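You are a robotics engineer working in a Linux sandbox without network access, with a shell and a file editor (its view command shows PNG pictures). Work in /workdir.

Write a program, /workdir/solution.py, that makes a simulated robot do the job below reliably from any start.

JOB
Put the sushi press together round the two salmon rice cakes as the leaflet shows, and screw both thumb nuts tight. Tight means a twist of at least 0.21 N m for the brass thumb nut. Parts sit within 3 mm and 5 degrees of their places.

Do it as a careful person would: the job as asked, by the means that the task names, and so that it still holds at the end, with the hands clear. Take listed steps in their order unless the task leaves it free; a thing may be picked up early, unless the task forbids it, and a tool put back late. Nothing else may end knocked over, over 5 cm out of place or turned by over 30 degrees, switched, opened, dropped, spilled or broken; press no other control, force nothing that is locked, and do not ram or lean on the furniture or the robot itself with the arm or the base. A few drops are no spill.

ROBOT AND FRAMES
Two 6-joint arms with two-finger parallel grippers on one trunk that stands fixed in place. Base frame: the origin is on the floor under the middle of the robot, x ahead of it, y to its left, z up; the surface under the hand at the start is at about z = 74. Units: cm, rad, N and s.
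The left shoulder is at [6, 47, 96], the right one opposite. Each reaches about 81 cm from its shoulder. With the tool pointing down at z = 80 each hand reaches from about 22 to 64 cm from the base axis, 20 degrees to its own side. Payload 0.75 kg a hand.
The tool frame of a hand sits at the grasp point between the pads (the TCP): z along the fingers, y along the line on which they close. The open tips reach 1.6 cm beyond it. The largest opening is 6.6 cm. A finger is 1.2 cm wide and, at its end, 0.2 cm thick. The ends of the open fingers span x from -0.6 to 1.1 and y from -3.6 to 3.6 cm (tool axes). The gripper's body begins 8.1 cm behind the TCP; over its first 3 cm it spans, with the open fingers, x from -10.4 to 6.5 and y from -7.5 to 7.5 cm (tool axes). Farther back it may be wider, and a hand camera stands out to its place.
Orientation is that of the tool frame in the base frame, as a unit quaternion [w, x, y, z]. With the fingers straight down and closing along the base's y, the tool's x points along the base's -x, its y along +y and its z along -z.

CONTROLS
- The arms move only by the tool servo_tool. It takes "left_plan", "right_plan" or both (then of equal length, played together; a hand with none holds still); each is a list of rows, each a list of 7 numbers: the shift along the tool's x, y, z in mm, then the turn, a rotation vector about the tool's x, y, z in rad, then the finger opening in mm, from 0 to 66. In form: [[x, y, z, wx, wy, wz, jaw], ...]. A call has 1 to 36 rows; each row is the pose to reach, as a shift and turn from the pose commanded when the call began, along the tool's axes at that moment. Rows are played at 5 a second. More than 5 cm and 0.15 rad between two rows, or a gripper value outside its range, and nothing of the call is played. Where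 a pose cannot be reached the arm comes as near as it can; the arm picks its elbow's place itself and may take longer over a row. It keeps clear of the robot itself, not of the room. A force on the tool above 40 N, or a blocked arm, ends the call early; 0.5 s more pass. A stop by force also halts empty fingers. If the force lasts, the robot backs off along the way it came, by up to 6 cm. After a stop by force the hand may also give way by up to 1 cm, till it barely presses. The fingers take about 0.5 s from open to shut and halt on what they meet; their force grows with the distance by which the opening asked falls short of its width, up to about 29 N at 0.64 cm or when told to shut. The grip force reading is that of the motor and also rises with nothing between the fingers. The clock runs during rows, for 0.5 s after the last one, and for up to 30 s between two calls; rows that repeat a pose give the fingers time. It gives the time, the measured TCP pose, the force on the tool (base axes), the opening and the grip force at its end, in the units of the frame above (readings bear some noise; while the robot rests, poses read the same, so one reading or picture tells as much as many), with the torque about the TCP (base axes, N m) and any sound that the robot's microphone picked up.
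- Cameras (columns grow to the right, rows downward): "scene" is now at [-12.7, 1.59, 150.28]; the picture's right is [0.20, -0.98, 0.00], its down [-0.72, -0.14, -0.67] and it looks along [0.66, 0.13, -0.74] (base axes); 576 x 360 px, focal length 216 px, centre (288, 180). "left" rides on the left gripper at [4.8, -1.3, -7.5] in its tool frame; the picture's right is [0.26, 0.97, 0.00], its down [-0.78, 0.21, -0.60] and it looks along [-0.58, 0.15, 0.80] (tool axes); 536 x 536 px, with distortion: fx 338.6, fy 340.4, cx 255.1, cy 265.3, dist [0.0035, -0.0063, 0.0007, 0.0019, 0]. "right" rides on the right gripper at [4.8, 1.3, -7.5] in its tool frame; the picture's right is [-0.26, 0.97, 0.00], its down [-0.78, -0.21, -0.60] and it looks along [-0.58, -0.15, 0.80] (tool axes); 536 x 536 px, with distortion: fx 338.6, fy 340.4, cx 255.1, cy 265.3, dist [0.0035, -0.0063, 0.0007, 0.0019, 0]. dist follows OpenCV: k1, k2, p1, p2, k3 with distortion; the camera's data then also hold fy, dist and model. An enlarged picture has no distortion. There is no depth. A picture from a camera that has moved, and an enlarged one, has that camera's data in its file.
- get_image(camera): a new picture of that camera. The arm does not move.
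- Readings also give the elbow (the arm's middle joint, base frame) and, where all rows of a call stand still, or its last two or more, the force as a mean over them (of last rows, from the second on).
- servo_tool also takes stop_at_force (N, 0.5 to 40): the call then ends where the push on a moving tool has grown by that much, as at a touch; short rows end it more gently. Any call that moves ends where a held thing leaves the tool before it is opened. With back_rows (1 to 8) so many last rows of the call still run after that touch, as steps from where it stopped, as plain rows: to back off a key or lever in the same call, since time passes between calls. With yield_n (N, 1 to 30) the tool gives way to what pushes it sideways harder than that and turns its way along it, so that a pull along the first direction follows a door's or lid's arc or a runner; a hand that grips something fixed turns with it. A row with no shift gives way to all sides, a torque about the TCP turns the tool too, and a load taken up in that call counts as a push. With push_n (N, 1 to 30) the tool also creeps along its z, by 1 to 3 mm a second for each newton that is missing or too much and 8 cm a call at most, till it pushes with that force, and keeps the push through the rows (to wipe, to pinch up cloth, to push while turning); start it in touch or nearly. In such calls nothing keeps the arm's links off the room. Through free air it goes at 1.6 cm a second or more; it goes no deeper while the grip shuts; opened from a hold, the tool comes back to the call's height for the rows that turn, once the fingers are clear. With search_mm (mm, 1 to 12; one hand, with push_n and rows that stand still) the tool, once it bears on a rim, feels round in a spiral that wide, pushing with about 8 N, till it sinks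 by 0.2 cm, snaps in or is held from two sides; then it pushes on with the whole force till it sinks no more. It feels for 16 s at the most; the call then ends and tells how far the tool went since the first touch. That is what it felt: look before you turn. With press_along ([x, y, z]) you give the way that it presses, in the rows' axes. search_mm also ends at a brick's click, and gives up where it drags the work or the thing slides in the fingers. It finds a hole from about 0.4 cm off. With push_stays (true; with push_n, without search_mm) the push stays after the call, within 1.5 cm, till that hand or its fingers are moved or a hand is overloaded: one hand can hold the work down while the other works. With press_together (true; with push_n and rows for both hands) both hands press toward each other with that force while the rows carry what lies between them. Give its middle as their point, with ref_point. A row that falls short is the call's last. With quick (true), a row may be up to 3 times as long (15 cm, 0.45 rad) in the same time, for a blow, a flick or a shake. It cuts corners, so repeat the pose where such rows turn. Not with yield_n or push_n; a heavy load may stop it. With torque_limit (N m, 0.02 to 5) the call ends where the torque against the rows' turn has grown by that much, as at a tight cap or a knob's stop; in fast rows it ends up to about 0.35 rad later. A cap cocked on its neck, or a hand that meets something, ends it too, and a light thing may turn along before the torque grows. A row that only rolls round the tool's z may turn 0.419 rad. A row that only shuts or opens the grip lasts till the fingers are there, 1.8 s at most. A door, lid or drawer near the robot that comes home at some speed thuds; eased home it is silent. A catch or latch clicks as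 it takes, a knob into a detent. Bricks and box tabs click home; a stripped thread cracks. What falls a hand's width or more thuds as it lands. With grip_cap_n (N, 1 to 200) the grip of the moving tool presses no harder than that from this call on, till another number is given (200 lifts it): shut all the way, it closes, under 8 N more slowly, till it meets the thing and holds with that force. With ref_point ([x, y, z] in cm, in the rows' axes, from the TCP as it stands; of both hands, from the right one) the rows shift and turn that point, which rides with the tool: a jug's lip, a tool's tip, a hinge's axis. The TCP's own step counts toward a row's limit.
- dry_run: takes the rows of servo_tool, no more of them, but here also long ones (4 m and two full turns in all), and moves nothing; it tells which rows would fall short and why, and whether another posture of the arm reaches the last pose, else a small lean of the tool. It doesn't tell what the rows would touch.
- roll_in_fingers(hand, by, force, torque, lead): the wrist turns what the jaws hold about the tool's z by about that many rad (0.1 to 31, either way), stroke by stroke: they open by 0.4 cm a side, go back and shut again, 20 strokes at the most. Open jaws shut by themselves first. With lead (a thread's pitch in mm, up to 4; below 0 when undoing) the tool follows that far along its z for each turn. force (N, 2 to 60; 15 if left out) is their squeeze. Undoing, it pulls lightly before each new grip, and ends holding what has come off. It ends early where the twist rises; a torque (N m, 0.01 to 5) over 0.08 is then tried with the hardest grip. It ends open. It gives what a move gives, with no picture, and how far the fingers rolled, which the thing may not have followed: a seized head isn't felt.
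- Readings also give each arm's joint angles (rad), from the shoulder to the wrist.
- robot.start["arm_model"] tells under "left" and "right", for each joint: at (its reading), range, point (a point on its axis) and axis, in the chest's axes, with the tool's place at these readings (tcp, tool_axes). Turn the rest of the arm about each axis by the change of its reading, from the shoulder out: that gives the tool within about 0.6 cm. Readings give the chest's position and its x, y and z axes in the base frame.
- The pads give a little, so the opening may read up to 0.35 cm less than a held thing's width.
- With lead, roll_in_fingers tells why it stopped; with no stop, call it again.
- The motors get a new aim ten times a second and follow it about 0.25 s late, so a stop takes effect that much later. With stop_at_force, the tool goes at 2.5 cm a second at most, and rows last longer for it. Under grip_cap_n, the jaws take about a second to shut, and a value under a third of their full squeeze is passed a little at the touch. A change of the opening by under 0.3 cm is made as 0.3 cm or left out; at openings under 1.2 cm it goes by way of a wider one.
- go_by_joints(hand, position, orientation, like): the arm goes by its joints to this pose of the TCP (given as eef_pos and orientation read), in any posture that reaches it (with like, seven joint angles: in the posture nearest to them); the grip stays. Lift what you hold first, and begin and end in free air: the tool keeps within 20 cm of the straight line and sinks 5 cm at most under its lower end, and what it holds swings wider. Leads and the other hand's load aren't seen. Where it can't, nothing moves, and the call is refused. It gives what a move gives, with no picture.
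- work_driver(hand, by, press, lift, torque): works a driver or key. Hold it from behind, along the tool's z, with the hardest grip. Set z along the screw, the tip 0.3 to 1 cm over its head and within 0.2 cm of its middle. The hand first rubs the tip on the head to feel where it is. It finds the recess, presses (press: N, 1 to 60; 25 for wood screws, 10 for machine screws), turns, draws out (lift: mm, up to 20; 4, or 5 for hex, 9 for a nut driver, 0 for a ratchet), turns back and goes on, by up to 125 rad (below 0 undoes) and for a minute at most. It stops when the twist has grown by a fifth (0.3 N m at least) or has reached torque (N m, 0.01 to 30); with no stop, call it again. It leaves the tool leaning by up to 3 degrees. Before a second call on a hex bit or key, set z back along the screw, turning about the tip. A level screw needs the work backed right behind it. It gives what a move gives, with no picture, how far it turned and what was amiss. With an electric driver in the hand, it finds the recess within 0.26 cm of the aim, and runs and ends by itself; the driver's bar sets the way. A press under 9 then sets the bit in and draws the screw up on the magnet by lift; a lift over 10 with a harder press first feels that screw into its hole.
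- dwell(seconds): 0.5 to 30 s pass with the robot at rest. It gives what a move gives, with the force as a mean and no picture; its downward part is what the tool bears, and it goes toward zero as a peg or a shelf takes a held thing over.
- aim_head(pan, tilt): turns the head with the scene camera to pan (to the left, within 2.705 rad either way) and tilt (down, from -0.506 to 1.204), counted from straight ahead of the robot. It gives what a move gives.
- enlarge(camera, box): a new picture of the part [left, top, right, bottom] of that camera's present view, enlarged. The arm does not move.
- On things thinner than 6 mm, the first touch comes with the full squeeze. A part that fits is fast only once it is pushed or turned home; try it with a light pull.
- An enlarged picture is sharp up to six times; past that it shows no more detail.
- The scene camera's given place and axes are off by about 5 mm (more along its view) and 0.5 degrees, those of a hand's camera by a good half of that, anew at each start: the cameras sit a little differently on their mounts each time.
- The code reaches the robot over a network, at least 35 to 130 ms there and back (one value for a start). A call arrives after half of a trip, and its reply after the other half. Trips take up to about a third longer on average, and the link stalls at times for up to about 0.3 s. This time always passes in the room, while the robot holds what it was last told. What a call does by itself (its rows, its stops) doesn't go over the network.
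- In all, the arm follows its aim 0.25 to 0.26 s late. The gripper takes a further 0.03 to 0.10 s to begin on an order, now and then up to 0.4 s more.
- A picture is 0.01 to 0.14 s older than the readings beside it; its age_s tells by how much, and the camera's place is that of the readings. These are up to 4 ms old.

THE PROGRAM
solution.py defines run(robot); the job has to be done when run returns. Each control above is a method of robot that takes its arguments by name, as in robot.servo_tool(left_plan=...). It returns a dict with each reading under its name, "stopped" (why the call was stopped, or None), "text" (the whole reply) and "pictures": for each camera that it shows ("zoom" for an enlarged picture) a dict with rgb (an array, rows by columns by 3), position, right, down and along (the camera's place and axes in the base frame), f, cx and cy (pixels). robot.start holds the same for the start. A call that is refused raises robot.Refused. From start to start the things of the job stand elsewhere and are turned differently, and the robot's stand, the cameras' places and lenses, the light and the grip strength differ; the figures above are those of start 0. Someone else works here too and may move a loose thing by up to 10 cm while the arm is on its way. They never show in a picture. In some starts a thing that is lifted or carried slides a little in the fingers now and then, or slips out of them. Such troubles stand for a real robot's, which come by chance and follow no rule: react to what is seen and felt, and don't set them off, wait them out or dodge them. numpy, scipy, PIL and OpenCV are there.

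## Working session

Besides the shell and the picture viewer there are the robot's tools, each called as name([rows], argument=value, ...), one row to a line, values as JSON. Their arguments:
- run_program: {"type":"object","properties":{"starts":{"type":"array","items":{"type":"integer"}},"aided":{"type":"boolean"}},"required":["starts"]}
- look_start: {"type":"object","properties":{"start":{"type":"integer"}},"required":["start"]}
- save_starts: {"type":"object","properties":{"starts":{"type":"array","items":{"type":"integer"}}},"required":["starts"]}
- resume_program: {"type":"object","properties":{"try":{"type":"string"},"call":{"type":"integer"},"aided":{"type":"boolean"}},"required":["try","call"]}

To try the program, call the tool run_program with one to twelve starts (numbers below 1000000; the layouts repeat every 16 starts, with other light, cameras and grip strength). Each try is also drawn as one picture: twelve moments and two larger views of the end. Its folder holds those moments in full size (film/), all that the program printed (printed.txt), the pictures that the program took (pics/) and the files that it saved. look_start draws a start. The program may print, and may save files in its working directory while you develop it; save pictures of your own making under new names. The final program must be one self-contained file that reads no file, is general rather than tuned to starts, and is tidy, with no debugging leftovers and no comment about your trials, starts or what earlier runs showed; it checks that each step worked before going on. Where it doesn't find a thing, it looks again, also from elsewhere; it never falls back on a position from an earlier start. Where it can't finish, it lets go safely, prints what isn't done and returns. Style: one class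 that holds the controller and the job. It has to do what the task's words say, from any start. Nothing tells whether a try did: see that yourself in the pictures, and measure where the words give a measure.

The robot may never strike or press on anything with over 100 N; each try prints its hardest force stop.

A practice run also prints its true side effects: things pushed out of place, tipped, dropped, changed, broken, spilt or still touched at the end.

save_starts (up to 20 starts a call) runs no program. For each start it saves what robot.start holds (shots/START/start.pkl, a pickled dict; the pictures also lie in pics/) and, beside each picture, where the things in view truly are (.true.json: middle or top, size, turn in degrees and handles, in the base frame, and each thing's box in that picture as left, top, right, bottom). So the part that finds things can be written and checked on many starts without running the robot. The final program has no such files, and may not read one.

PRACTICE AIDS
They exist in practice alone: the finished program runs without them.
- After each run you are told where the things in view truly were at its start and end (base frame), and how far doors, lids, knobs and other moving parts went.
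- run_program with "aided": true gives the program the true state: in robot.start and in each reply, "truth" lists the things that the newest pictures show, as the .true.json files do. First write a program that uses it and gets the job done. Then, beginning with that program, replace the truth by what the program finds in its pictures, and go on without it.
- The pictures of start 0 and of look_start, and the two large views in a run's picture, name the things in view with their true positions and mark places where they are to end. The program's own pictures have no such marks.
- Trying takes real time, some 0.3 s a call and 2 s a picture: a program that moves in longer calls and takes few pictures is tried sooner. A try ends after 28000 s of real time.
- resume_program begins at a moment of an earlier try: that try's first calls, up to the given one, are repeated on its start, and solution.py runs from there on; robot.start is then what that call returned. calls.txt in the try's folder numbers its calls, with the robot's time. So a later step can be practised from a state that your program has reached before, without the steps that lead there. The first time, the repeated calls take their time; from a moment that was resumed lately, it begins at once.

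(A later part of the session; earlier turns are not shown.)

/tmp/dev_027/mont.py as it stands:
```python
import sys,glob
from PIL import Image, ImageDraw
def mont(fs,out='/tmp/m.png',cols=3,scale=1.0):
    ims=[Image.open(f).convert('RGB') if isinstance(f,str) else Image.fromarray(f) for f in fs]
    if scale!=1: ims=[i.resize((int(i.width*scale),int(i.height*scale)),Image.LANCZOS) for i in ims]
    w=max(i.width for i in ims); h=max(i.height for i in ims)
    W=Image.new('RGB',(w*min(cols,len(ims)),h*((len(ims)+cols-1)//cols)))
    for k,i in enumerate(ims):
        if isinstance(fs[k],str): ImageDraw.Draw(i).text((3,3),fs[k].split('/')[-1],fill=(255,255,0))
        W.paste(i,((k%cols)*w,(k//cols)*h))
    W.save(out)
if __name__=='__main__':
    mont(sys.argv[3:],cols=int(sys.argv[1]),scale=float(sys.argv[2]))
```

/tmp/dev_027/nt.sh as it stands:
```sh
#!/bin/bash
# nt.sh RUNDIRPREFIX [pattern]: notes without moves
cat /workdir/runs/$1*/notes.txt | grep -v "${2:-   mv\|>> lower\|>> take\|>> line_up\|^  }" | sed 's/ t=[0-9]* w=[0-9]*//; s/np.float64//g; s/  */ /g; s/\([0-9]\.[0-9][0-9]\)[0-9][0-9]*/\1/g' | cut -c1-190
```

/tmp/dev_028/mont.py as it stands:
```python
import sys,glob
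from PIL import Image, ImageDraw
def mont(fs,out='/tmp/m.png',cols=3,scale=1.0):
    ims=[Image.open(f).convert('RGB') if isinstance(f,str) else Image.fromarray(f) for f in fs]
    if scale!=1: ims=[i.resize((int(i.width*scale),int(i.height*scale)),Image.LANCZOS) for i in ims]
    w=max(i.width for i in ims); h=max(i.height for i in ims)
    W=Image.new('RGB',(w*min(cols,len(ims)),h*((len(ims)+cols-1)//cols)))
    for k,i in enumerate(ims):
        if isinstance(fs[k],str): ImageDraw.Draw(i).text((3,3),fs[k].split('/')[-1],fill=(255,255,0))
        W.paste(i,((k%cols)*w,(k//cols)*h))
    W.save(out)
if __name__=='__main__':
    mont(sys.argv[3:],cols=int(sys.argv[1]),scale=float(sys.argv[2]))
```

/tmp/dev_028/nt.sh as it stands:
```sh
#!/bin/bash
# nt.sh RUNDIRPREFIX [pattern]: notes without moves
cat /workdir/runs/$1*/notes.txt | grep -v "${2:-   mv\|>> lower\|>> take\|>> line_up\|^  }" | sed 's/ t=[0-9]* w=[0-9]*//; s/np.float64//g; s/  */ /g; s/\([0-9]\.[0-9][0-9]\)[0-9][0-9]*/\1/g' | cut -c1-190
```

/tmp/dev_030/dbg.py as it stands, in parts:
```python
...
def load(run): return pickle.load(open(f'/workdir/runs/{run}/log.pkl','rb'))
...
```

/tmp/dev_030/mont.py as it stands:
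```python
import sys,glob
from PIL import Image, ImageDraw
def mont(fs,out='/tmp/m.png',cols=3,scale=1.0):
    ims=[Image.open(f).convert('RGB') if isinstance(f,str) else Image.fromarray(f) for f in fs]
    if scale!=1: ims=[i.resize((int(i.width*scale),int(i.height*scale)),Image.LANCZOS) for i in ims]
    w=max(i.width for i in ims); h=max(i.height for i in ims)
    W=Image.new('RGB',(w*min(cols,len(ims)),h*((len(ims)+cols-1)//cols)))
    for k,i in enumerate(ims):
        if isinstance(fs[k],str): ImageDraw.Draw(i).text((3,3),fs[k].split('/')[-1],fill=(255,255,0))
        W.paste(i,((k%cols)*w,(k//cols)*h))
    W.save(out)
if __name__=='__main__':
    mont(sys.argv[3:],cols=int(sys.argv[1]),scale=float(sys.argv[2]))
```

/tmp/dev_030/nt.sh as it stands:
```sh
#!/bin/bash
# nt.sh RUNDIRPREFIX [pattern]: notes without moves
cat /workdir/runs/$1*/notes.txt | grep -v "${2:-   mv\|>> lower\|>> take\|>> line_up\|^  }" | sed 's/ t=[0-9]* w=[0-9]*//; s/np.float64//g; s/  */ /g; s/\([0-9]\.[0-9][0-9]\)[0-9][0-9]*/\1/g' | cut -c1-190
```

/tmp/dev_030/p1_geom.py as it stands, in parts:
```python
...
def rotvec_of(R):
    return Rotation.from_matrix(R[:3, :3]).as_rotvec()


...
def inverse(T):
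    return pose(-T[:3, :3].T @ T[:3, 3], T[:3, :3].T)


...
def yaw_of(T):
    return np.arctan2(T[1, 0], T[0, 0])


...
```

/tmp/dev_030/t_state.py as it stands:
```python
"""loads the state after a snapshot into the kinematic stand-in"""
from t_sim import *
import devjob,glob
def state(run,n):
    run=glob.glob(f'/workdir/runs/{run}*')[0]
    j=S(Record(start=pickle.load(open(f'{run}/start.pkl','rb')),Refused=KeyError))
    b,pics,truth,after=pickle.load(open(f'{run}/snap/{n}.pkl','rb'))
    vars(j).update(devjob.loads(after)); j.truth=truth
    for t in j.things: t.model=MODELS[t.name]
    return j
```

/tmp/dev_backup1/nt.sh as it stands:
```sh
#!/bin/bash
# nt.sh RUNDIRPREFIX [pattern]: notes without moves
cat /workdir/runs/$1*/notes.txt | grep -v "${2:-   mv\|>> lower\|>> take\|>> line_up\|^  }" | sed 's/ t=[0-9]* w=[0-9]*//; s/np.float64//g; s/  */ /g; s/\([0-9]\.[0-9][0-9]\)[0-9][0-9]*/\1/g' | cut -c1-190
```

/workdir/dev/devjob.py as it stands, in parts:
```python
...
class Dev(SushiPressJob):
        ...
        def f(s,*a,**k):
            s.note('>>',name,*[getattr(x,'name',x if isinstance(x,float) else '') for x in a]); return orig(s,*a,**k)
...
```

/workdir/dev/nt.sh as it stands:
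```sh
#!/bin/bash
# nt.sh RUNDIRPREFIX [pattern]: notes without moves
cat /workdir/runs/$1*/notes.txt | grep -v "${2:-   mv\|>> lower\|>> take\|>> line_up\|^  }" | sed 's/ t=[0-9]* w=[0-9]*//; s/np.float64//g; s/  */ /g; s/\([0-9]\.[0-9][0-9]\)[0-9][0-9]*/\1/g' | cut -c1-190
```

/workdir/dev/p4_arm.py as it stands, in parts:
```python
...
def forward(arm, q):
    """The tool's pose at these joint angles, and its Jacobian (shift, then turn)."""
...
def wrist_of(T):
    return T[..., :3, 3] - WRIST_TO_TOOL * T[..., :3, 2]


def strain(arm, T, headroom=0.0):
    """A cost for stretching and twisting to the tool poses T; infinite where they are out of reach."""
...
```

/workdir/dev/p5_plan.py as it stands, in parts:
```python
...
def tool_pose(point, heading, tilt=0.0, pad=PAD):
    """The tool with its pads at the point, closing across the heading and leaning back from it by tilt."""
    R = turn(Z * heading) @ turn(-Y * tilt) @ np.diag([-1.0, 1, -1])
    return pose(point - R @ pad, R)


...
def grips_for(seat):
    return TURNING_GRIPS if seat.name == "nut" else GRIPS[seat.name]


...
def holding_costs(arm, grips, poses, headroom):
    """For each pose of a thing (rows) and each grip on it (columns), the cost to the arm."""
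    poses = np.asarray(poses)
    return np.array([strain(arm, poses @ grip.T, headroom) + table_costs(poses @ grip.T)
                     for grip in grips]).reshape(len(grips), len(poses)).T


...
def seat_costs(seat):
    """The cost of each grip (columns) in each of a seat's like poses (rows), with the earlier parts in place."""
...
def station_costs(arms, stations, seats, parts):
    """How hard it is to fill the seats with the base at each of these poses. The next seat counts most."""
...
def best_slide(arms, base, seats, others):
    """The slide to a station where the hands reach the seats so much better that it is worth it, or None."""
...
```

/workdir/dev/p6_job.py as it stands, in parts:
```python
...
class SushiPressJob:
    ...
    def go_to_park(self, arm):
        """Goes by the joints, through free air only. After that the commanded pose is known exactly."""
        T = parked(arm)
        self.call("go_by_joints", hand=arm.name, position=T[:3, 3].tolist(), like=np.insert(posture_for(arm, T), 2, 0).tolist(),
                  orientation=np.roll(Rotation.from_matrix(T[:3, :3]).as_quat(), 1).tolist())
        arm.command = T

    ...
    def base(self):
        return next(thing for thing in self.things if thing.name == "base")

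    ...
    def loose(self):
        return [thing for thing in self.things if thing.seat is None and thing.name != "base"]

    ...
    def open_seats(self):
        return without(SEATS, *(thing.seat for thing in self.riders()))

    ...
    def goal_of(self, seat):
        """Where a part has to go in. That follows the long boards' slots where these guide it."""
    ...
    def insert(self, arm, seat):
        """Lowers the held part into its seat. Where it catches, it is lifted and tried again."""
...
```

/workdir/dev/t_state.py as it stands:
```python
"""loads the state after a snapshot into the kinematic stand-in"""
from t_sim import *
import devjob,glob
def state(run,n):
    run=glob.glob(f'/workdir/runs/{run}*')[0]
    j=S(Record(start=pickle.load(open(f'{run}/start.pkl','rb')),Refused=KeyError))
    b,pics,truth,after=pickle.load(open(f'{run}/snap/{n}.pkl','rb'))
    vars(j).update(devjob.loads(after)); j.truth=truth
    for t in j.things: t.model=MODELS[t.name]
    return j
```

```bash
cd /workdir; cat > /tmp/a.py <<'E'
from t_state import *
import os
print(sorted(int(f[:-4]) for f in os.listdir('runs/031_start38/snap') if f[0]!='s' and int(f[:-4])<100))
j=state('031_start38',612)
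for t in j.things: print(t.name,t.T[:3,3],round(np.degrees(yaw_of(t.T))),t.seat is not None)
print([ (a.shoulder,a.error) for a in j.arms])
seats=j.open_seats(); print([(j.base.T@s.local)[:3,3] for s in seats])
print(station_costs(j.arms,j.base.T[None],seats,j.loose()))
print(best_slide(j.arms,j.base,seats,j.loose()))
s=seats[0]
for a in j.arms: print(holding_costs(a,grips_for(s),[j.base.T@s.local],s.entry+2.5).min(), holding_costs(a,grips_for(s),[j.goal_of(s)],s.entry+2.5).min())
print(seat_costs(s).min())
E
dev/py /tmp/a.py 2>&1 | cut -c1-400;  dev/nt.sh 031_start38 | grep  "slide\|scan\|way" | head -8
```

```text
[10, 12, 14, 22, 27, 49, 51, 53, 56, 58, 80, 82, 84, 92, 98]
base [35.81  7.76 74.  ] 114 False
bar [35.81  7.73 83.24] 114 True
cake [34.54 10.69 76.35] 24 True
platter [ 34.14 -17.82  74.  ] 80 False
block [37.07  4.78 79.6 ] 114 True
block [34.56 10.7  79.61] 114 True
long board [38.73  9.07 75.75] 114 True
long board [32.87  6.51 75.76] 114 True
short board [35.8   7.75 76.33] 24 True
short board [38.37  1.89 76.34] -156 True
short board [33.23 13.67 76.38] 23 True
nut [ 61.77 -25.6   74.  ] 0 False
nut [ 61.94 -18.48  74.  ] 0 False
leaflet [79.98 -5.37 74.  ] 82 False
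cake [37.09  4.82 76.35] 114 True
[(array([ 4.74, 47.73, 95.89]), array([ 0.  ,  0.  , -0.01, -0.02, -0.03,  0.02, -1.25,  0.72, -0.12, -0.01,  0.01, -0.  ])), (array([  5.94, -46.19,  96.11]), array([ 0.  ,  0.01, -0.01, -0.  ,  0.  , -0.06, -0.05,  0.8 ,  0.1 , -0.  ,  0.01, -0.  ]))]
[array([31.34, 18.04, 85.7 ]), array([40.29, -2.52, 85.7 ])]
[1.87]
None
1.3273941236163464e-06 1.3273941236163464e-06
inf inf
0.0
[49] scan 14 [('leaflet', [(0.16, 0), (0.16, 0), (0.14, 0)])]
[49] >> slide_base 
[80] scan 14 [('leaflet', [(0.35, 0), (0.24, 0), (0.23, 0), (0.15, 0)])]
[80] way long board ('left', (0.06), (1.52e-32))
[131] scan 14 [('leaflet', [(0.36, 0), (0.27, 0), (0.19, 0), (0.14, 0)])]
[131] way long board ('left', (0.24), (1.52e-32))
[178] scan 15 [('leaflet', [(0.66, 0), (0.35, 0), (0.24, 0), (0.15, 0)])]
[178] way cake ('right', (1.86), (0.44))
```

```bash
cd /workdir; dev/nt.sh 031_start34 "XXX" | awk '/DROP/{p=1} p' | grep -v "TEXT.*allow[^|]*$\|free_hand" | head -70 | cut -c1-200; ls runs/031_start34/ov | sed -n 30,75p | tr '\n' ' '
```

```text
[210] DROP cake [32.16 2.82 86.83]
[211] TILTED long slotted board [28.7, 4.6, 77.0] -90.0 90
[212] grip right 0.07
[212] LANDED [([33.6, 0.9, 78.0], 177.0, 0), ([39.8, -24.2, 76.4], -111.0, 0)]
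[212] TROUBLE practice drop of cake ['fill', 'fit_part']
[214] grip right 0.07
[216] mv r 5 want [-0.71 0.03 3.94] err [-0.05 -0.05 -0.56] [-0.5 0.2 0.1] F [ 1. 2. -2.]
[217] mv r 33 want [ -5.08 -54.66 9.6 ] err [-0.18 0.26 0.09] [-0. -0.3 0. ] F [ 4. -1. 2.]
[222] scan 11 ba0.72 [('leaflet', [(0.36, 0), (0.23, 0), (0.21, 0), (0.2, 0)])]
[222] >> search long board True
[223] mv l 23 want [ 0.1 -30.57 -8.35] err [-0.28 0.09 -0.16] [ 0.1 0.2 -0.4] F [0. 0. 3.]
[224] look l hand [ 0.28 -0.08 0.02] [-0.1 0.6 -0.1] ba0.5
[226] mv l 24 want [ 1.88 29.02 9.19] err [0.03 0.05 0.02] [0. 0.2 0.3] F [-1. 1. -2.]
[227] search long board 0.90 [29.85 5.92 76.94] 90.07 [('long board', []), ('long board', []), ('long board', [(0.91, 90), (0.84, 151), (0.84, 108), (0.81, 153)]), ('long board', []), ('long
[227] >> search long board True
[228] mv l 24 want [ -1.29 -30.49 -6.77] err [-0.24 0.05 -0.18] [ 0.1 -0.2 -0.1] F [1. 0. 2.]
[229] look l hand [ 0.05 -0.01 0.1 ] [ 0.1 0.1 -0. ] ba0.7
[231] mv l 23 want [ 3.04 29.07 7.39] err [-0.1 -0.06 0.01] [-0.1 0.2 0.2] F [-2. -0. -2.]
[232] search long board 0.15 [24.43 8.88 80.69] 117.76 [('long board', []), ('long board', []), ('long board', [(0.34, 88), (0.33, 88), (0.33, 156), (0.29, 61)]), ('long board', []), ('long 
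[233] mv l 21 want [ 9.23 -36.95 -6.23] err [-0.09 0.02 -0.03] [ 0.4 -0. -0.3] F [0. 0. 3.]
[234] look l hand [-0.31 0.03 -0.04] [ 0.1 -0.7 0.2] ba0.5
[236] mv l 21 want [-7.34 35.49 6.77] err [-0.06 -0.11 0.31] [ 0. -0.7 -0.1] F [3. 1. 0.]
[237] search long board 0.97 [34.97 6.1 76.98] 90.61 [('long board', []), ('long board', []), ('long board', [(0.98, 91), (0.97, 90), (0.86, 91), (0.64, 89)])]
[237] >> search cake False
[238] mv l 30 want [ 16.05 -40.33 -4.61] err [ 0. 0.05 -0.13] [ 0.4 -0.1 -0. ] F [ 0. -0. 1.]
[239] look l hand [-0.06 0.06 0. ] [ 0.1 0. -0.1] ba0.7
[241] mv l 30 want [-14.21 38.77 5.25] err [-0.18 0. 0.23] [-0.1 -0.6 -0.2] F [3. 0. 2.]
[242] search cake 0.88 [32.37 2.22 76.39] 2.28 [('cake', []), ('cake', [(0.93, 4), (0.0, 0)]), ('cake', []), ('cake', [(0.89, 2), (0.0, 0)])]
[242] >> put_down 
[242] >> take 
[243] mv l 31 want [ 6.19 -51.11 -13.49] err [-0.24 -0.06 0.03] [ 0.3 0.1 -0.2] F [ 0. -0. 1.]
[244] look l hand [ 0.13 -0.02 -0.09] [-0. 0.1 -0.1] 
[245] mv l 4 want [ 1.79 -0.03 -4.84] err [ 0.05 0.04 -0.08] [0.3 0.1 0.1] F [-3. 5. 1.]
[246] look l hand [ 0.01 -0. 0.02] [-0. -0. 0.] 
[248] mv l 5 want [ 0.13 -0.03 -3.44] err [0. 0.03 0.06] [-0.1 0.1 -0.1] F [0. 0. 2.]
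[248] >> lower left 
[249] mv l 1 want [ 0.03 -0.04 -0.3 ] err [-0.04 0.06 -0.05] [ 0. 0.1 -0. ] F [-2. 3. 2.]
[250] mv l 1 want [ 0.04 -0.06 -0.21] err [0.1 0.04 0.03] [-0. -0.2 -0. ] F [-1. 3. 2.]
[251] grip left 4.14
[252] grip left 4.14
[254] look l hand [ 0.03 0.01 -0.02] [-0.1 0. 0. ] part [ 0.05 -0.01 0.03] [ 0.1 -1. 0.1] 0.99 69 obs [-0.03 -0.04 0. ] [ 0. -0. -0.] 
[255] mv l 3 want [0. 0. 1.5] err [ 0.02 0. -0.16] [0.3 0.2 0.2] F [ 2. -4. -2.]
[256] mv l 20 want [15.48 13.49 -1.15] err [-0.04 0.15 -0.13] [ 0.3 0.1 -0.4] F [1. 0. 0.]
[258] look l hand [0.02 0.09 0. ] [-0. 0. 0.] part [ 0.06 -0.02 -0.07] [-0.6 -1.2 0.1] 0.99 89 obs [0. 0.01 0. ] [ 0. 0. -0.] 
[258] >> lower left 
[259] mv l 1 want [-0.01 -0.23 -0.3 ] err [-0.02 0.18 -0.14] [ 0. -0. 0.1] F [-4. 4. -1.]
[260] mv l 1 want [ 0.02 -0.18 -0.3 ] err [ 0.11 -0.11 0.05] [-0.3 0. 0.4] F [-5. 3. 1.]
[261] mv l 1 want [-0.11 0.11 -0.3 ] err [ 0.07 -0.09 -0.02] [-0.1 -0.1 0.1] F [1. 0. 1.]
[262] mv l 1 want [-0.07 0.09 -0.3 ] err [-0.19 0.08 -0.23] [0. 0.2 0.1] F [ 1. -2. 1.]
[263] mv l 1 want [ 0.19 -0.08 -0.3 ] err [-0.1 0.05 -0.22] [ 0.2 0.3 -0.2] F [-5. 3. 0.]
[264] mv l 1 want [ 0.1 -0.05 -0.3 ] err [-0.01 0.03 -0.01] [ 0. -0.3 -0.2] F [ 1. -0. 0.]
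[265] mv l 1 want [ 0.01 -0.03 -0.3 ] err [-0. 0.04 0.11] [ 0.1 -0.2 -0.2] F [-6. 4. 5.]
[266] mv l 1 want [ 0. -0.04 -0.3 ] err [ 0. -0.04 0.05] [-0. 0.2 0. ] F [-6. 3. 4.]
[267] mv l 1 want [-0. 0.04 -0.09] err [ 0.05 -0.08 -0.08] [-0.3 -0.1 0. ] F [ 3. -3. 2.]
[269] mv l 2 want [0.02 0.01 0.46] err [-0.02 0.02 -0.04] [ 0. -0. 0.] F [ 6. -5. -2.]
[270] mv l 2 want [-0. 0.02 0.64] err [ 0.06 -0.02 -0.09] [-0.1 -0.2 0. ] F [ 4. -3. -4.]
[271] mv l 3 want [-0.1 0.08 1.08] err [ 0.1 -0.05 0.04] [-0.2 -0.3 0. ] F [ 5. -3. -3.]
[272] mv l 3 want [-0.18 0.16 1.95] err [ 0.03 -0.04 0.1 ] [-0.1 -0.2 0.1] F [ 4. -3. -2.]
[273] mv l 28 want [-21.75 36.11 21.8 ] err [-0.03 -0.03 0.32] [ 0.1 -0.5 -0.2] F [3. 1. 0.]
[278] scan 14 [('leaflet', [(0.25, 0), (0.2, 0), (0.16, 0), (0.13, 0)])]
[278] way long board None
[278] relay ('left', (5.25), array([44., 40., 74.]))
[278] >> put_down 
[278] >> take 
[279] mv l 36 want [ -5.45 -55.64 -16.65] err [-0.17 -0.05 0.04] [0.1 0.4 0.1] F [ 0. -1. 1.]
[280] look l hand [-0.31 -0.09 0.11] [-0.2 0.1 -0.2] 
[281] mv l 4 want [ 4.34 0.13 -3.47] err [ 0.01 0.1 -0.09] [0.1 0.4 0.2] F [-1. 5. 2.]
[282] look l hand [ 0.2 -0. -0.01] [ 0.1 0. -0. ] 
[284] mv l 2 want [ 0.41 0. -0.76] err [-0.1 -0.07 0.01] [-0.3 0.2 0. ] F [-0. -1. 3.]
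[285] mv l 1 want [0.1 0.07 0. ] err [-0.09 0.08 -0.24] [ 0.3 0.2 -0. ] F [-0. 2. 0.]
0179_look.jpg 0188_look.jpg 0196_scan.jpg 0198_look.jpg 0200_look.jpg 0208_look.jpg 0222_scan.jpg 0224_look.jpg 0229_look.jpg 0234_look.jpg 0239_look.jpg 0244_look.jpg 0246_look.jpg 0254_look.jpg 0258_look.jpg 0278_scan.jpg 0280_look.jpg 0282_look.jpg 0307_scan.jpg 0309_look.jpg 0311_look.jpg 0334_scan.jpg 0340_scan.jpg 0342_look.jpg 0344_look.jpg 0367_scan.jpg 0370_look.jpg 0372_look.jpg 0396_scan.jpg 0402_scan.jpg 0404_look.jpg 0406_look.jpg 0430_scan.jpg 0432_look.jpg 0434_look.jpg 
```

```bash
cd /workdir; dev/nt.sh 031_start34 "XXX" | awk '{n=substr($1,2)+0; if(n>=285 && n<=322) print}' | grep -v "TEXT.*allow[^|]*$\|free_hand" | cut -c1-200; dev/py dev/mont.py 2 0.8 runs/031_start34/ov/0282_look.jpg runs/031_start34/ov/0311_look.jpg runs/031_start34/ov/0229_look.jpg runs/031_start34/ov/0344_look.jpg
```

```text
[285] mv l 1 want [0.1 0.07 0. ] err [-0.09 0.08 -0.24] [ 0.3 0.2 -0. ] F [-0. 2. 0.]
[286] mv l 1 want [ 0.09 -0.08 0.08] err [ 0.06 0.04 -0.07] [0.1 0.1 0. ] F [-1. 0. 0.]
[287] mv l 4 want [ 1.34 -0.04 -1.86] err [-1.2 -0.07 1.7 ] [-0.1 0.1 -0.3] F [-2. 4. 4.]
[288] mv l 2 want [ 1.2 0.07 -1.4 ] err [-1.19 -0.08 1.39] [-0.1 0.1 -0.3] F [-1. 4. 4.]
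[289] mv l 2 want [ 1.19 0.08 -1.39] err [-1.2 -0.08 1.39] [-0.2 -0. -0.5] F [-2. 4. 5.]
[290] mv l 2 want [ 1.2 0.08 -1.39] err [-1.2 -0.09 1.39] [-0.2 -0. -0.5] F [-2. 5. 4.]
[291] mv l 2 want [ 1.2 0.09 -1.39] err [-1.19 -0.1 1.39] [-0.2 -0. -0.5] F [-2. 4. 4.]
[292] mv l 2 want [ 1.19 0.1 -1.39] err [-1.19 -0.1 1.39] [-0.2 -0. -0.5] F [-2. 5. 4.]
[293] mv l 2 want [ 1.19 0.1 -1.39] err [-1.19 -0.11 1.38] [-0.2 -0. -0.6] F [-2. 4. 6.]
[294] mv l 2 want [ 1.19 0.11 -1.38] err [-1.18 -0.11 1.38] [-0.1 -0.1 -0.5] F [-0. 4. 5.]
[294] >> lower left 
[295] mv l 1 want [ 1.46 0.11 -0.3 ] err [-1.46 -0.12 0.3 ] [-0.1 -0.1 -0.5] F [-1. 4. 6.]
[296] mv l 1 want [ 1.46 0.12 -0.3 ] err [-1.45 -0.12 0.3 ] [-0.1 -0.1 -0.5] F [-2. 4. 5.]
[297] mv l 1 want [0. 0. 0.] err [-0.01 -0.02 0.02] [-0. -0. 0.] F [-1. 4. 6.]
[297] TROUBLE the fingers met something above the long board ['fill', 'put_down', 'take']
[301] mv l 5 want [-2.23 0.02 3.32] err [ 0.38 0.26 -0.95] [0.3 0.2 0.6] F [ 1. -6. -2.]
[302] mv l 36 want [ 4.22 53.89 19.4 ] err [-0.43 0.14 -0.06] [ 0.3 -0.6 0.5] F [3. 0. 1.]
[307] scan 14 [('leaflet', [(0.28, 0), (0.24, 0), (0.18, 0), (0.15, 0)])]
[307] way long board None
[307] relay ('left', (5.50), array([40., 36., 74.]))
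[307] >> put_down 
[307] >> take 
[308] mv l 33 want [ -5.41 -50.8 -16.74] err [-0.19 -0.02 -0.04] [ 0.1 0.1 -0.3] F [-0. -1. 2.]
[309] look l hand [ 0.05 0.01 -0.06] [ 0.1 -0. -0. ] 
[310] mv l 4 want [ 4.16 0.03 -3.22] err [ 0.06 0.11 -0.18] [0.4 0.1 0.3] F [-1. 5. 2.]
[311] look l hand [0.03 0.03 0.02] [ 0. -0.1 -0. ] ca0.7
[313] mv l 2 want [ 0.47 0.1 -0.65] err [ 0.06 -0. 0.11] [-0.1 0.3 0.3] F [-0. -1. 2.]
[314] mv l 5 want [ 1.33 0. -2.19] err [-1.2 0.11 1.61] [0.2 0.3 0.1] F [-1. 2. 2.]
[315] mv l 2 want [ 1.2 -0.11 -1.31] err [-1.19 0.1 1.3 ] [0.2 0.3 0.1] F [-1. 2. 3.]
[316] mv l 2 want [ 1.19 -0.1 -1.3 ] err [-1.19 0.1 1.3 ] [0.2 0.3 0.1] F [-2. 3. 2.]
[317] mv l 2 want [ 1.19 -0.1 -1.3 ] err [-1.19 0.1 1.29] [0.2 0.3 0.1] F [-1. 3. 3.]
[318] mv l 2 want [ 1.19 -0.1 -1.29] err [-1.19 0.09 1.29] [ 0.2 0.3 -0. ] F [-1. 3. 4.]
[319] mv l 2 want [ 1.19 -0.09 -1.29] err [-1.19 0.09 1.28] [0.3 0.3 0. ] F [-1. 2. 3.]
[320] mv l 2 want [ 1.19 -0.09 -1.28] err [-1.19 0.08 1.28] [0.3 0.3 0. ] F [-2. 2. 3.]
[321] mv l 2 want [ 1.19 -0.08 -1.28] err [-1.19 0.08 1.28] [ 0.4 0.3 -0.1] F [-1. 2. 4.]
[321] >> lower left 
[322] mv l 1 want [ 1.47 -0.08 -0.3 ] err [-1.46 0.08 0.3 ] [ 0.4 0.3 -0.1] F [-1. 2. 3.]
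```

View /tmp/m.png

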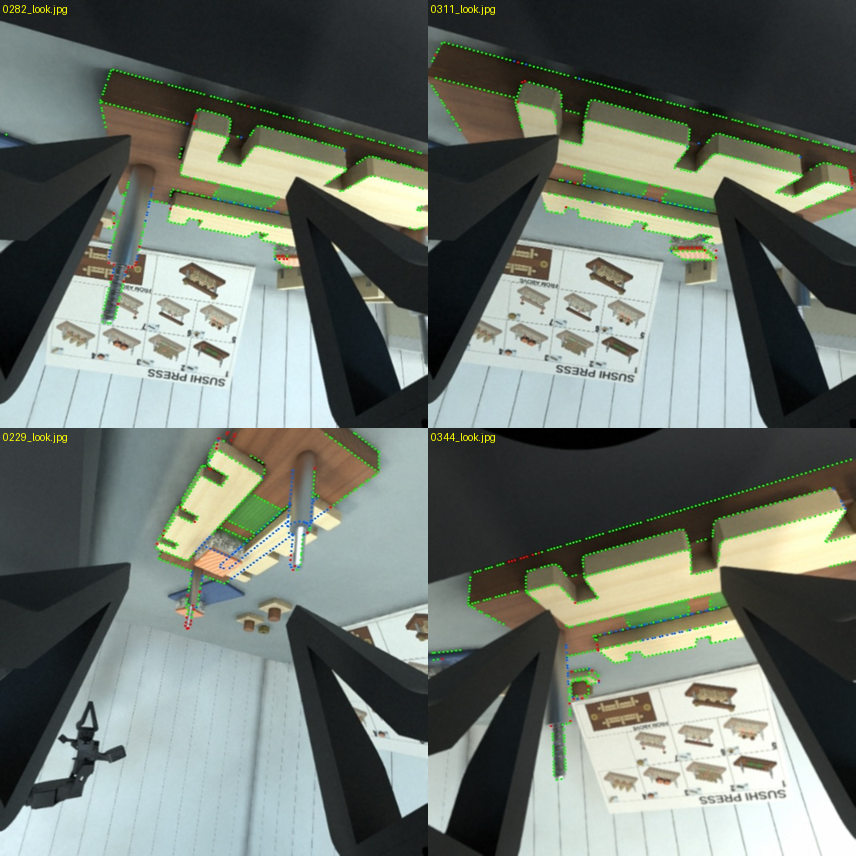

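```bash
cd /workdir; grep "TEXT" runs/031_start34/notes.txt | cut -c1-700; cat > /tmp/a.py <<'E'
from t_state import *
st=pickle.load(open('runs/031_start34/steps.pkl','rb'))
j=state('031_start34',282)
np.set_printoptions(precision=2)
for s in st:
    if s[0] in (281,284,286,287,288,294,313,314,321,345,346,347,348,349,350,375,376,408,409,436,437,438):
        a=[x for x in j.arms if x.name==s[1]][0]; T=forward(a,s[6])[0]
        print(s[0],s[1],'tcp',T[:3,3],'z',T[:3,2],'x',T[:3,0],'wrist',wrist_of(T),'q',s[6],'lag',s[7])
E
dev/py /tmp/a.py
```

```text
[1 t=2 w=1] TEXT go_by_joints 
[11 t=22 w=49] TEXT servo_tool left joints allow a turn about the tool's z of: [2.094, -3.84]
[17 t=26 w=56] TEXT servo_tool right joints allow a turn about the tool's z of: [3.142, -2.793]
[87 t=145 w=144] TEXT servo_tool left joints allow a turn about the tool's z of: [1.396, -4.538] | right joints allow a turn about the tool's z of: [1.222, -4.712]
[287 t=582 w=4686] TEXT servo_tool left hand out of reach, approached as far as the arm can: row 2 (row 2: the arm would meet the robot's body; short by 1.0 cm and 0.0 rad) | left joints allow a turn about the tool's z of: [0.524, -0.698]
[347 t=674 w=4764] TEXT servo_tool right hand out of reach, approached as far as the arm can: row 1 (row 1: the arm would meet the robot's body; short by 0.7 cm and 0.0 rad) | right joints allow a turn about the tool's z of: [0.349, -0.349]
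281 left tcp [25.02 -2.36 81.54] z [ 0.54  0.04 -0.84] x [-0.84  0.1  -0.53] wrist [14.27 -3.16 98.38] q [ 1.41  0.76  1.34 -0.65  1.08  1.65] lag [-0.    0.01  0.01  0.01  0.   -0.  ]
284 left tcp [25.44 -2.5  80.83] z [ 0.54  0.03 -0.84] x [-0.84  0.1  -0.54] wrist [14.58 -3.09 97.62] q [ 1.4   0.77  1.35 -0.67  1.06  1.66] lag [0.   0.01 0.   0.01 0.   0.  ]
286 left tcp [25.6  -2.39 80.6 ] z [ 0.54  0.03 -0.84] x [-0.84  0.1  -0.54] wrist [14.71 -3.08 97.36] q [ 1.4   0.78  1.35 -0.67  1.06  1.66] lag [ 0.    0.01  0.01  0.01  0.   -0.  ]
287 left tcp [25.74 -2.5  80.44] z [ 0.54  0.03 -0.84] x [-0.84  0.1  -0.54] wrist [14.84 -3.05 97.2 ] q [ 1.4   0.78  1.35 -0.67  1.05  1.66] lag [-0.    0.02  0.01  0.    0.   -0.  ]
288 left tcp [25.75 -2.51 80.43] z [ 0.54  0.03 -0.84] x [-0.84  0.1  -0.54] wrist [14.85 -3.06 97.19] q [ 1.4   0.78  1.35 -0.67  1.05  1.66] lag [-0.    0.02  0.01  0.    0.   -0.  ]
294 left tcp [25.76 -2.54 80.42] z [ 0.55  0.03 -0.84] x [-0.83  0.11 -0.54] wrist [14.83 -3.07 97.16] q [ 1.4   0.78  1.35 -0.68  1.04  1.65] lag [-0.    0.02  0.01  0.    0.   -0.  ]
313 left tcp [25.63  2.25 81.01] z [ 0.54  0.03 -0.84] x [-0.84  0.09 -0.54] wrist [14.78  1.64 97.8 ] q [ 1.38  0.64  1.6  -0.72  0.95  1.74] lag [-0.    0.   -0.    0.01  0.   -0.01]
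314 left tcp [25.77  2.36 80.44] z [ 0.54  0.03 -0.84] x [-0.84  0.1  -0.54] wrist [14.91  1.7  97.22] q [ 1.38  0.65  1.6  -0.73  0.94  1.74] lag [-0.    0.02  0.01  0.    0.   -0.  ]
321 left tcp [25.78  2.33 80.41] z [ 0.54  0.03 -0.84] x [-0.84  0.1  -0.54] wrist [14.92  1.65 97.19] q [ 1.38  0.65  1.6  -0.73  0.94  1.74] lag [-0.    0.02  0.01  0.    0.   -0.  ]
346 right tcp [24.46  1.48 80.63] z [ 0.54  0.   -0.84] x [-0.84  0.   -0.54] wrist [13.68  1.4  97.47] q [ 1.41  0.72  1.45 -0.69  0.99  1.81] lag [-0.    0.01  0.01  0.01  0.01 -0.01]
347 right tcp [24.61  1.56 80.37] z [ 0.54  0.01 -0.84] x [-0.84  0.   -0.54] wrist [13.83  1.38 97.21] q [ 1.41  0.73  1.45 -0.7   0.98  1.82] lag [-0.    0.02  0.01  0.    0.   -0.  ]
348 right tcp [24.62  1.58 80.31] z [ 0.54  0.01 -0.84] x [-0.84  0.   -0.54] wrist [13.84  1.4  97.15] q [ 1.41  0.73  1.45 -0.7   0.97  1.82] lag [-0.    0.02  0.01  0.    0.   -0.  ]
349 right tcp [24.62  1.59 80.31] z [ 0.54  0.01 -0.84] x [-0.84  0.   -0.54] wrist [13.84  1.41 97.15] q [ 1.41  0.73  1.45 -0.7   0.97  1.82] lag [-0.    0.02  0.01  0.    0.   -0.  ]
350 right tcp [24.63  1.59 80.3 ] z [ 0.54  0.01 -0.84] x [-0.84  0.   -0.54] wrist [13.85  1.41 97.14] q [ 1.41  0.73  1.45 -0.7   0.97  1.82] lag [-0.    0.02  0.01  0.    0.   -0.  ]
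375 right tcp [24.68  8.12 80.29] z [ 0.54  0.01 -0.84] x [-0.84 -0.01 -0.54] wrist [13.82  7.87 97.08] q [ 1.43  0.94  1.03 -0.63  1.15  1.68] lag [-0.    0.02  0.01  0.    0.   -0.  ]
376 right tcp [24.69  8.13 80.29] z [ 0.54  0.01 -0.84] x [-0.84 -0.01 -0.54] wrist [13.83  7.88 97.08] q [ 1.43  0.94  1.03 -0.63  1.15  1.67] lag [-0.    0.02  0.01  0.    0.   -0.  ]
408 right tcp [24.34 -3.33 80.81] z [ 0.54  0.01 -0.84] x [-0.84  0.   -0.54] wrist [13.48 -3.52 97.6 ] q [ 1.4   0.59  1.71 -0.76  0.88  1.91] lag [ 0.    0.    0.01  0.    0.   -0.  ]
409 right tcp [24.35 -3.21 80.72] z [ 0.54  0.01 -0.84] x [-0.84  0.   -0.54] wrist [13.49 -3.4  97.51] q [ 1.4   0.6   1.7  -0.76  0.88  1.91] lag [ 0.    0.    0.01  0.    0.   -0.  ]
436 left tcp [25.72  8.67 80.98] z [ 0.55  0.03 -0.83] x [-0.83  0.09 -0.55] wrist [14.65  8.02 97.63] q [ 1.35  0.49  1.9  -0.83  0.84  1.87] lag [0.   0.   0.01 0.   0.   0.  ]
437 left tcp [25.97  8.69 80.56] z [ 0.55  0.03 -0.83] x [-0.83  0.09 -0.55] wrist [14.9   8.08 97.21] q [ 1.35  0.5   1.9  -0.84  0.82  1.87] lag [ 0.    0.02  0.01  0.    0.   -0.  ]
438 left tcp [25.98  8.68 80.56] z [ 0.55  0.03 -0.83] x [-0.83  0.09 -0.55] wrist [14.91  8.07 97.21] q [ 1.35  0.51  1.9  -0.84  0.82  1.87] lag [ 0.    0.02  0.01  0.    0.   -0.  ]
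```

```bash
cd /workdir; cat > solution.py <<'E'
import sys; sys.path.insert(0,'/workdir/dev')
from p6_job import *
import pickle
def run(robot):
    j=SushiPressJob(robot); arm=j.arms[0]
    for a in j.arms: j.go_to_park(a)
    out=[]
    for y,z,tilt,heading in product((-12,0,15,30),(75,80,88),(0,0.3,0.6,0.9,1.2),(0,-0.9,0.9,3.14)):
        if heading==3.14: tilt=-tilt
        Ts=[tool_pose(np.array([x,y,z]),heading,tilt) for x in np.arange(46,19,-1.0)]
        Ts=[T for T in Ts if np.isfinite(strain(arm,T))]
        if len(Ts)<3: continue
        rows=[]
        for T in Ts:
            r=inverse(arm.command)@T; rows.append([*map(float,10*r[:3,3]),*map(float,rotvec_of(r)),66.0])
        try: t=robot.dry_run(left_plan=rows)['text']
        except robot.Refused as e: t='REFUSED '+str(e)
        out.append((y,z,tilt,heading,Ts,t))
    pickle.dump(out,open('dry.pkl','wb'))
E
```

```text
(no output)
```

run_program(starts=[0], aided=true)

```text
start 0: the program ran to its end; ended at 16 s after 166 calls; force stops 0; side effects: none; picture: runs/032_start0/film.png
truly, at the start (base frame, cm): sushi press base middle [56.8, 3.0, 80.3], turned -90.0 degrees; long slotted board middle [41.0, 29.4, 76.4], turned -117.0 degrees; salmon rice cake middle [42.7, -20.0, 76.4], turned -61.0 degrees; pressing block middle [55.6, -15.0, 75.8], turned -94.0 degrees; long slotted board middle [51.6, 31.5, 76.4], turned -92.0 degrees; salmon rice cake middle [46.1, -27.3, 76.4], turned -68.0 degrees; pressing block middle [55.6, -26.6, 75.8], turned -86.0 degrees; short slotted board middle [66.2, 41.6, 76.1], turned 10.0 degrees; short slotted board middle [60.9, 33.8, 76.1], turned 13.0 degrees; short slotted board middle [60.8, 28.1, 76.1], turned -3.0 degrees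; clamp bar middle [42.5, 5.4, 74.8], turned -104.0 degrees; brass thumb nut middle [62.1, -17.7, 74.8], turned 89.0 degrees; brass thumb nut middle [64.9, -24.7, 74.8], turned 55.0 degrees; blue oblong platter middle [44.4, -23.7, 74.4], turned -65.0 degrees
truly, at the end (base frame, cm): sushi press base middle [56.8, 3.0, 80.3], turned -90.0 degrees; long slotted board middle [41.0, 29.4, 76.4], turned -117.0 degrees; salmon rice cake middle [42.7, -20.0, 76.4], turned -61.0 degrees; pressing block middle [55.6, -15.0, 75.8], turned -94.0 degrees; long slotted board middle [51.6, 31.5, 76.4], turned -92.0 degrees; salmon rice cake middle [46.1, -27.3, 76.4], turned -68.0 degrees; pressing block middle [55.6, -26.6, 75.8], turned -86.0 degrees; short slotted board middle [66.2, 41.6, 76.1], turned 10.0 degrees; short slotted board middle [60.9, 33.8, 76.1], turned 13.0 degrees; short slotted board middle [60.8, 28.1, 76.1], turned -3.0 degrees; clamp bar middle [42.5, 5.4, 74.8], turned -104.0 degrees; brass thumb nut middle [62.1, -17.7, 74.8], turned 89.0 degrees; brass thumb nut middle [64.9, -24.7, 74.8], turned 55.0 degrees; blue oblong platter middle [44.4, -23.7, 74.4], turned -65.0 degrees
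```

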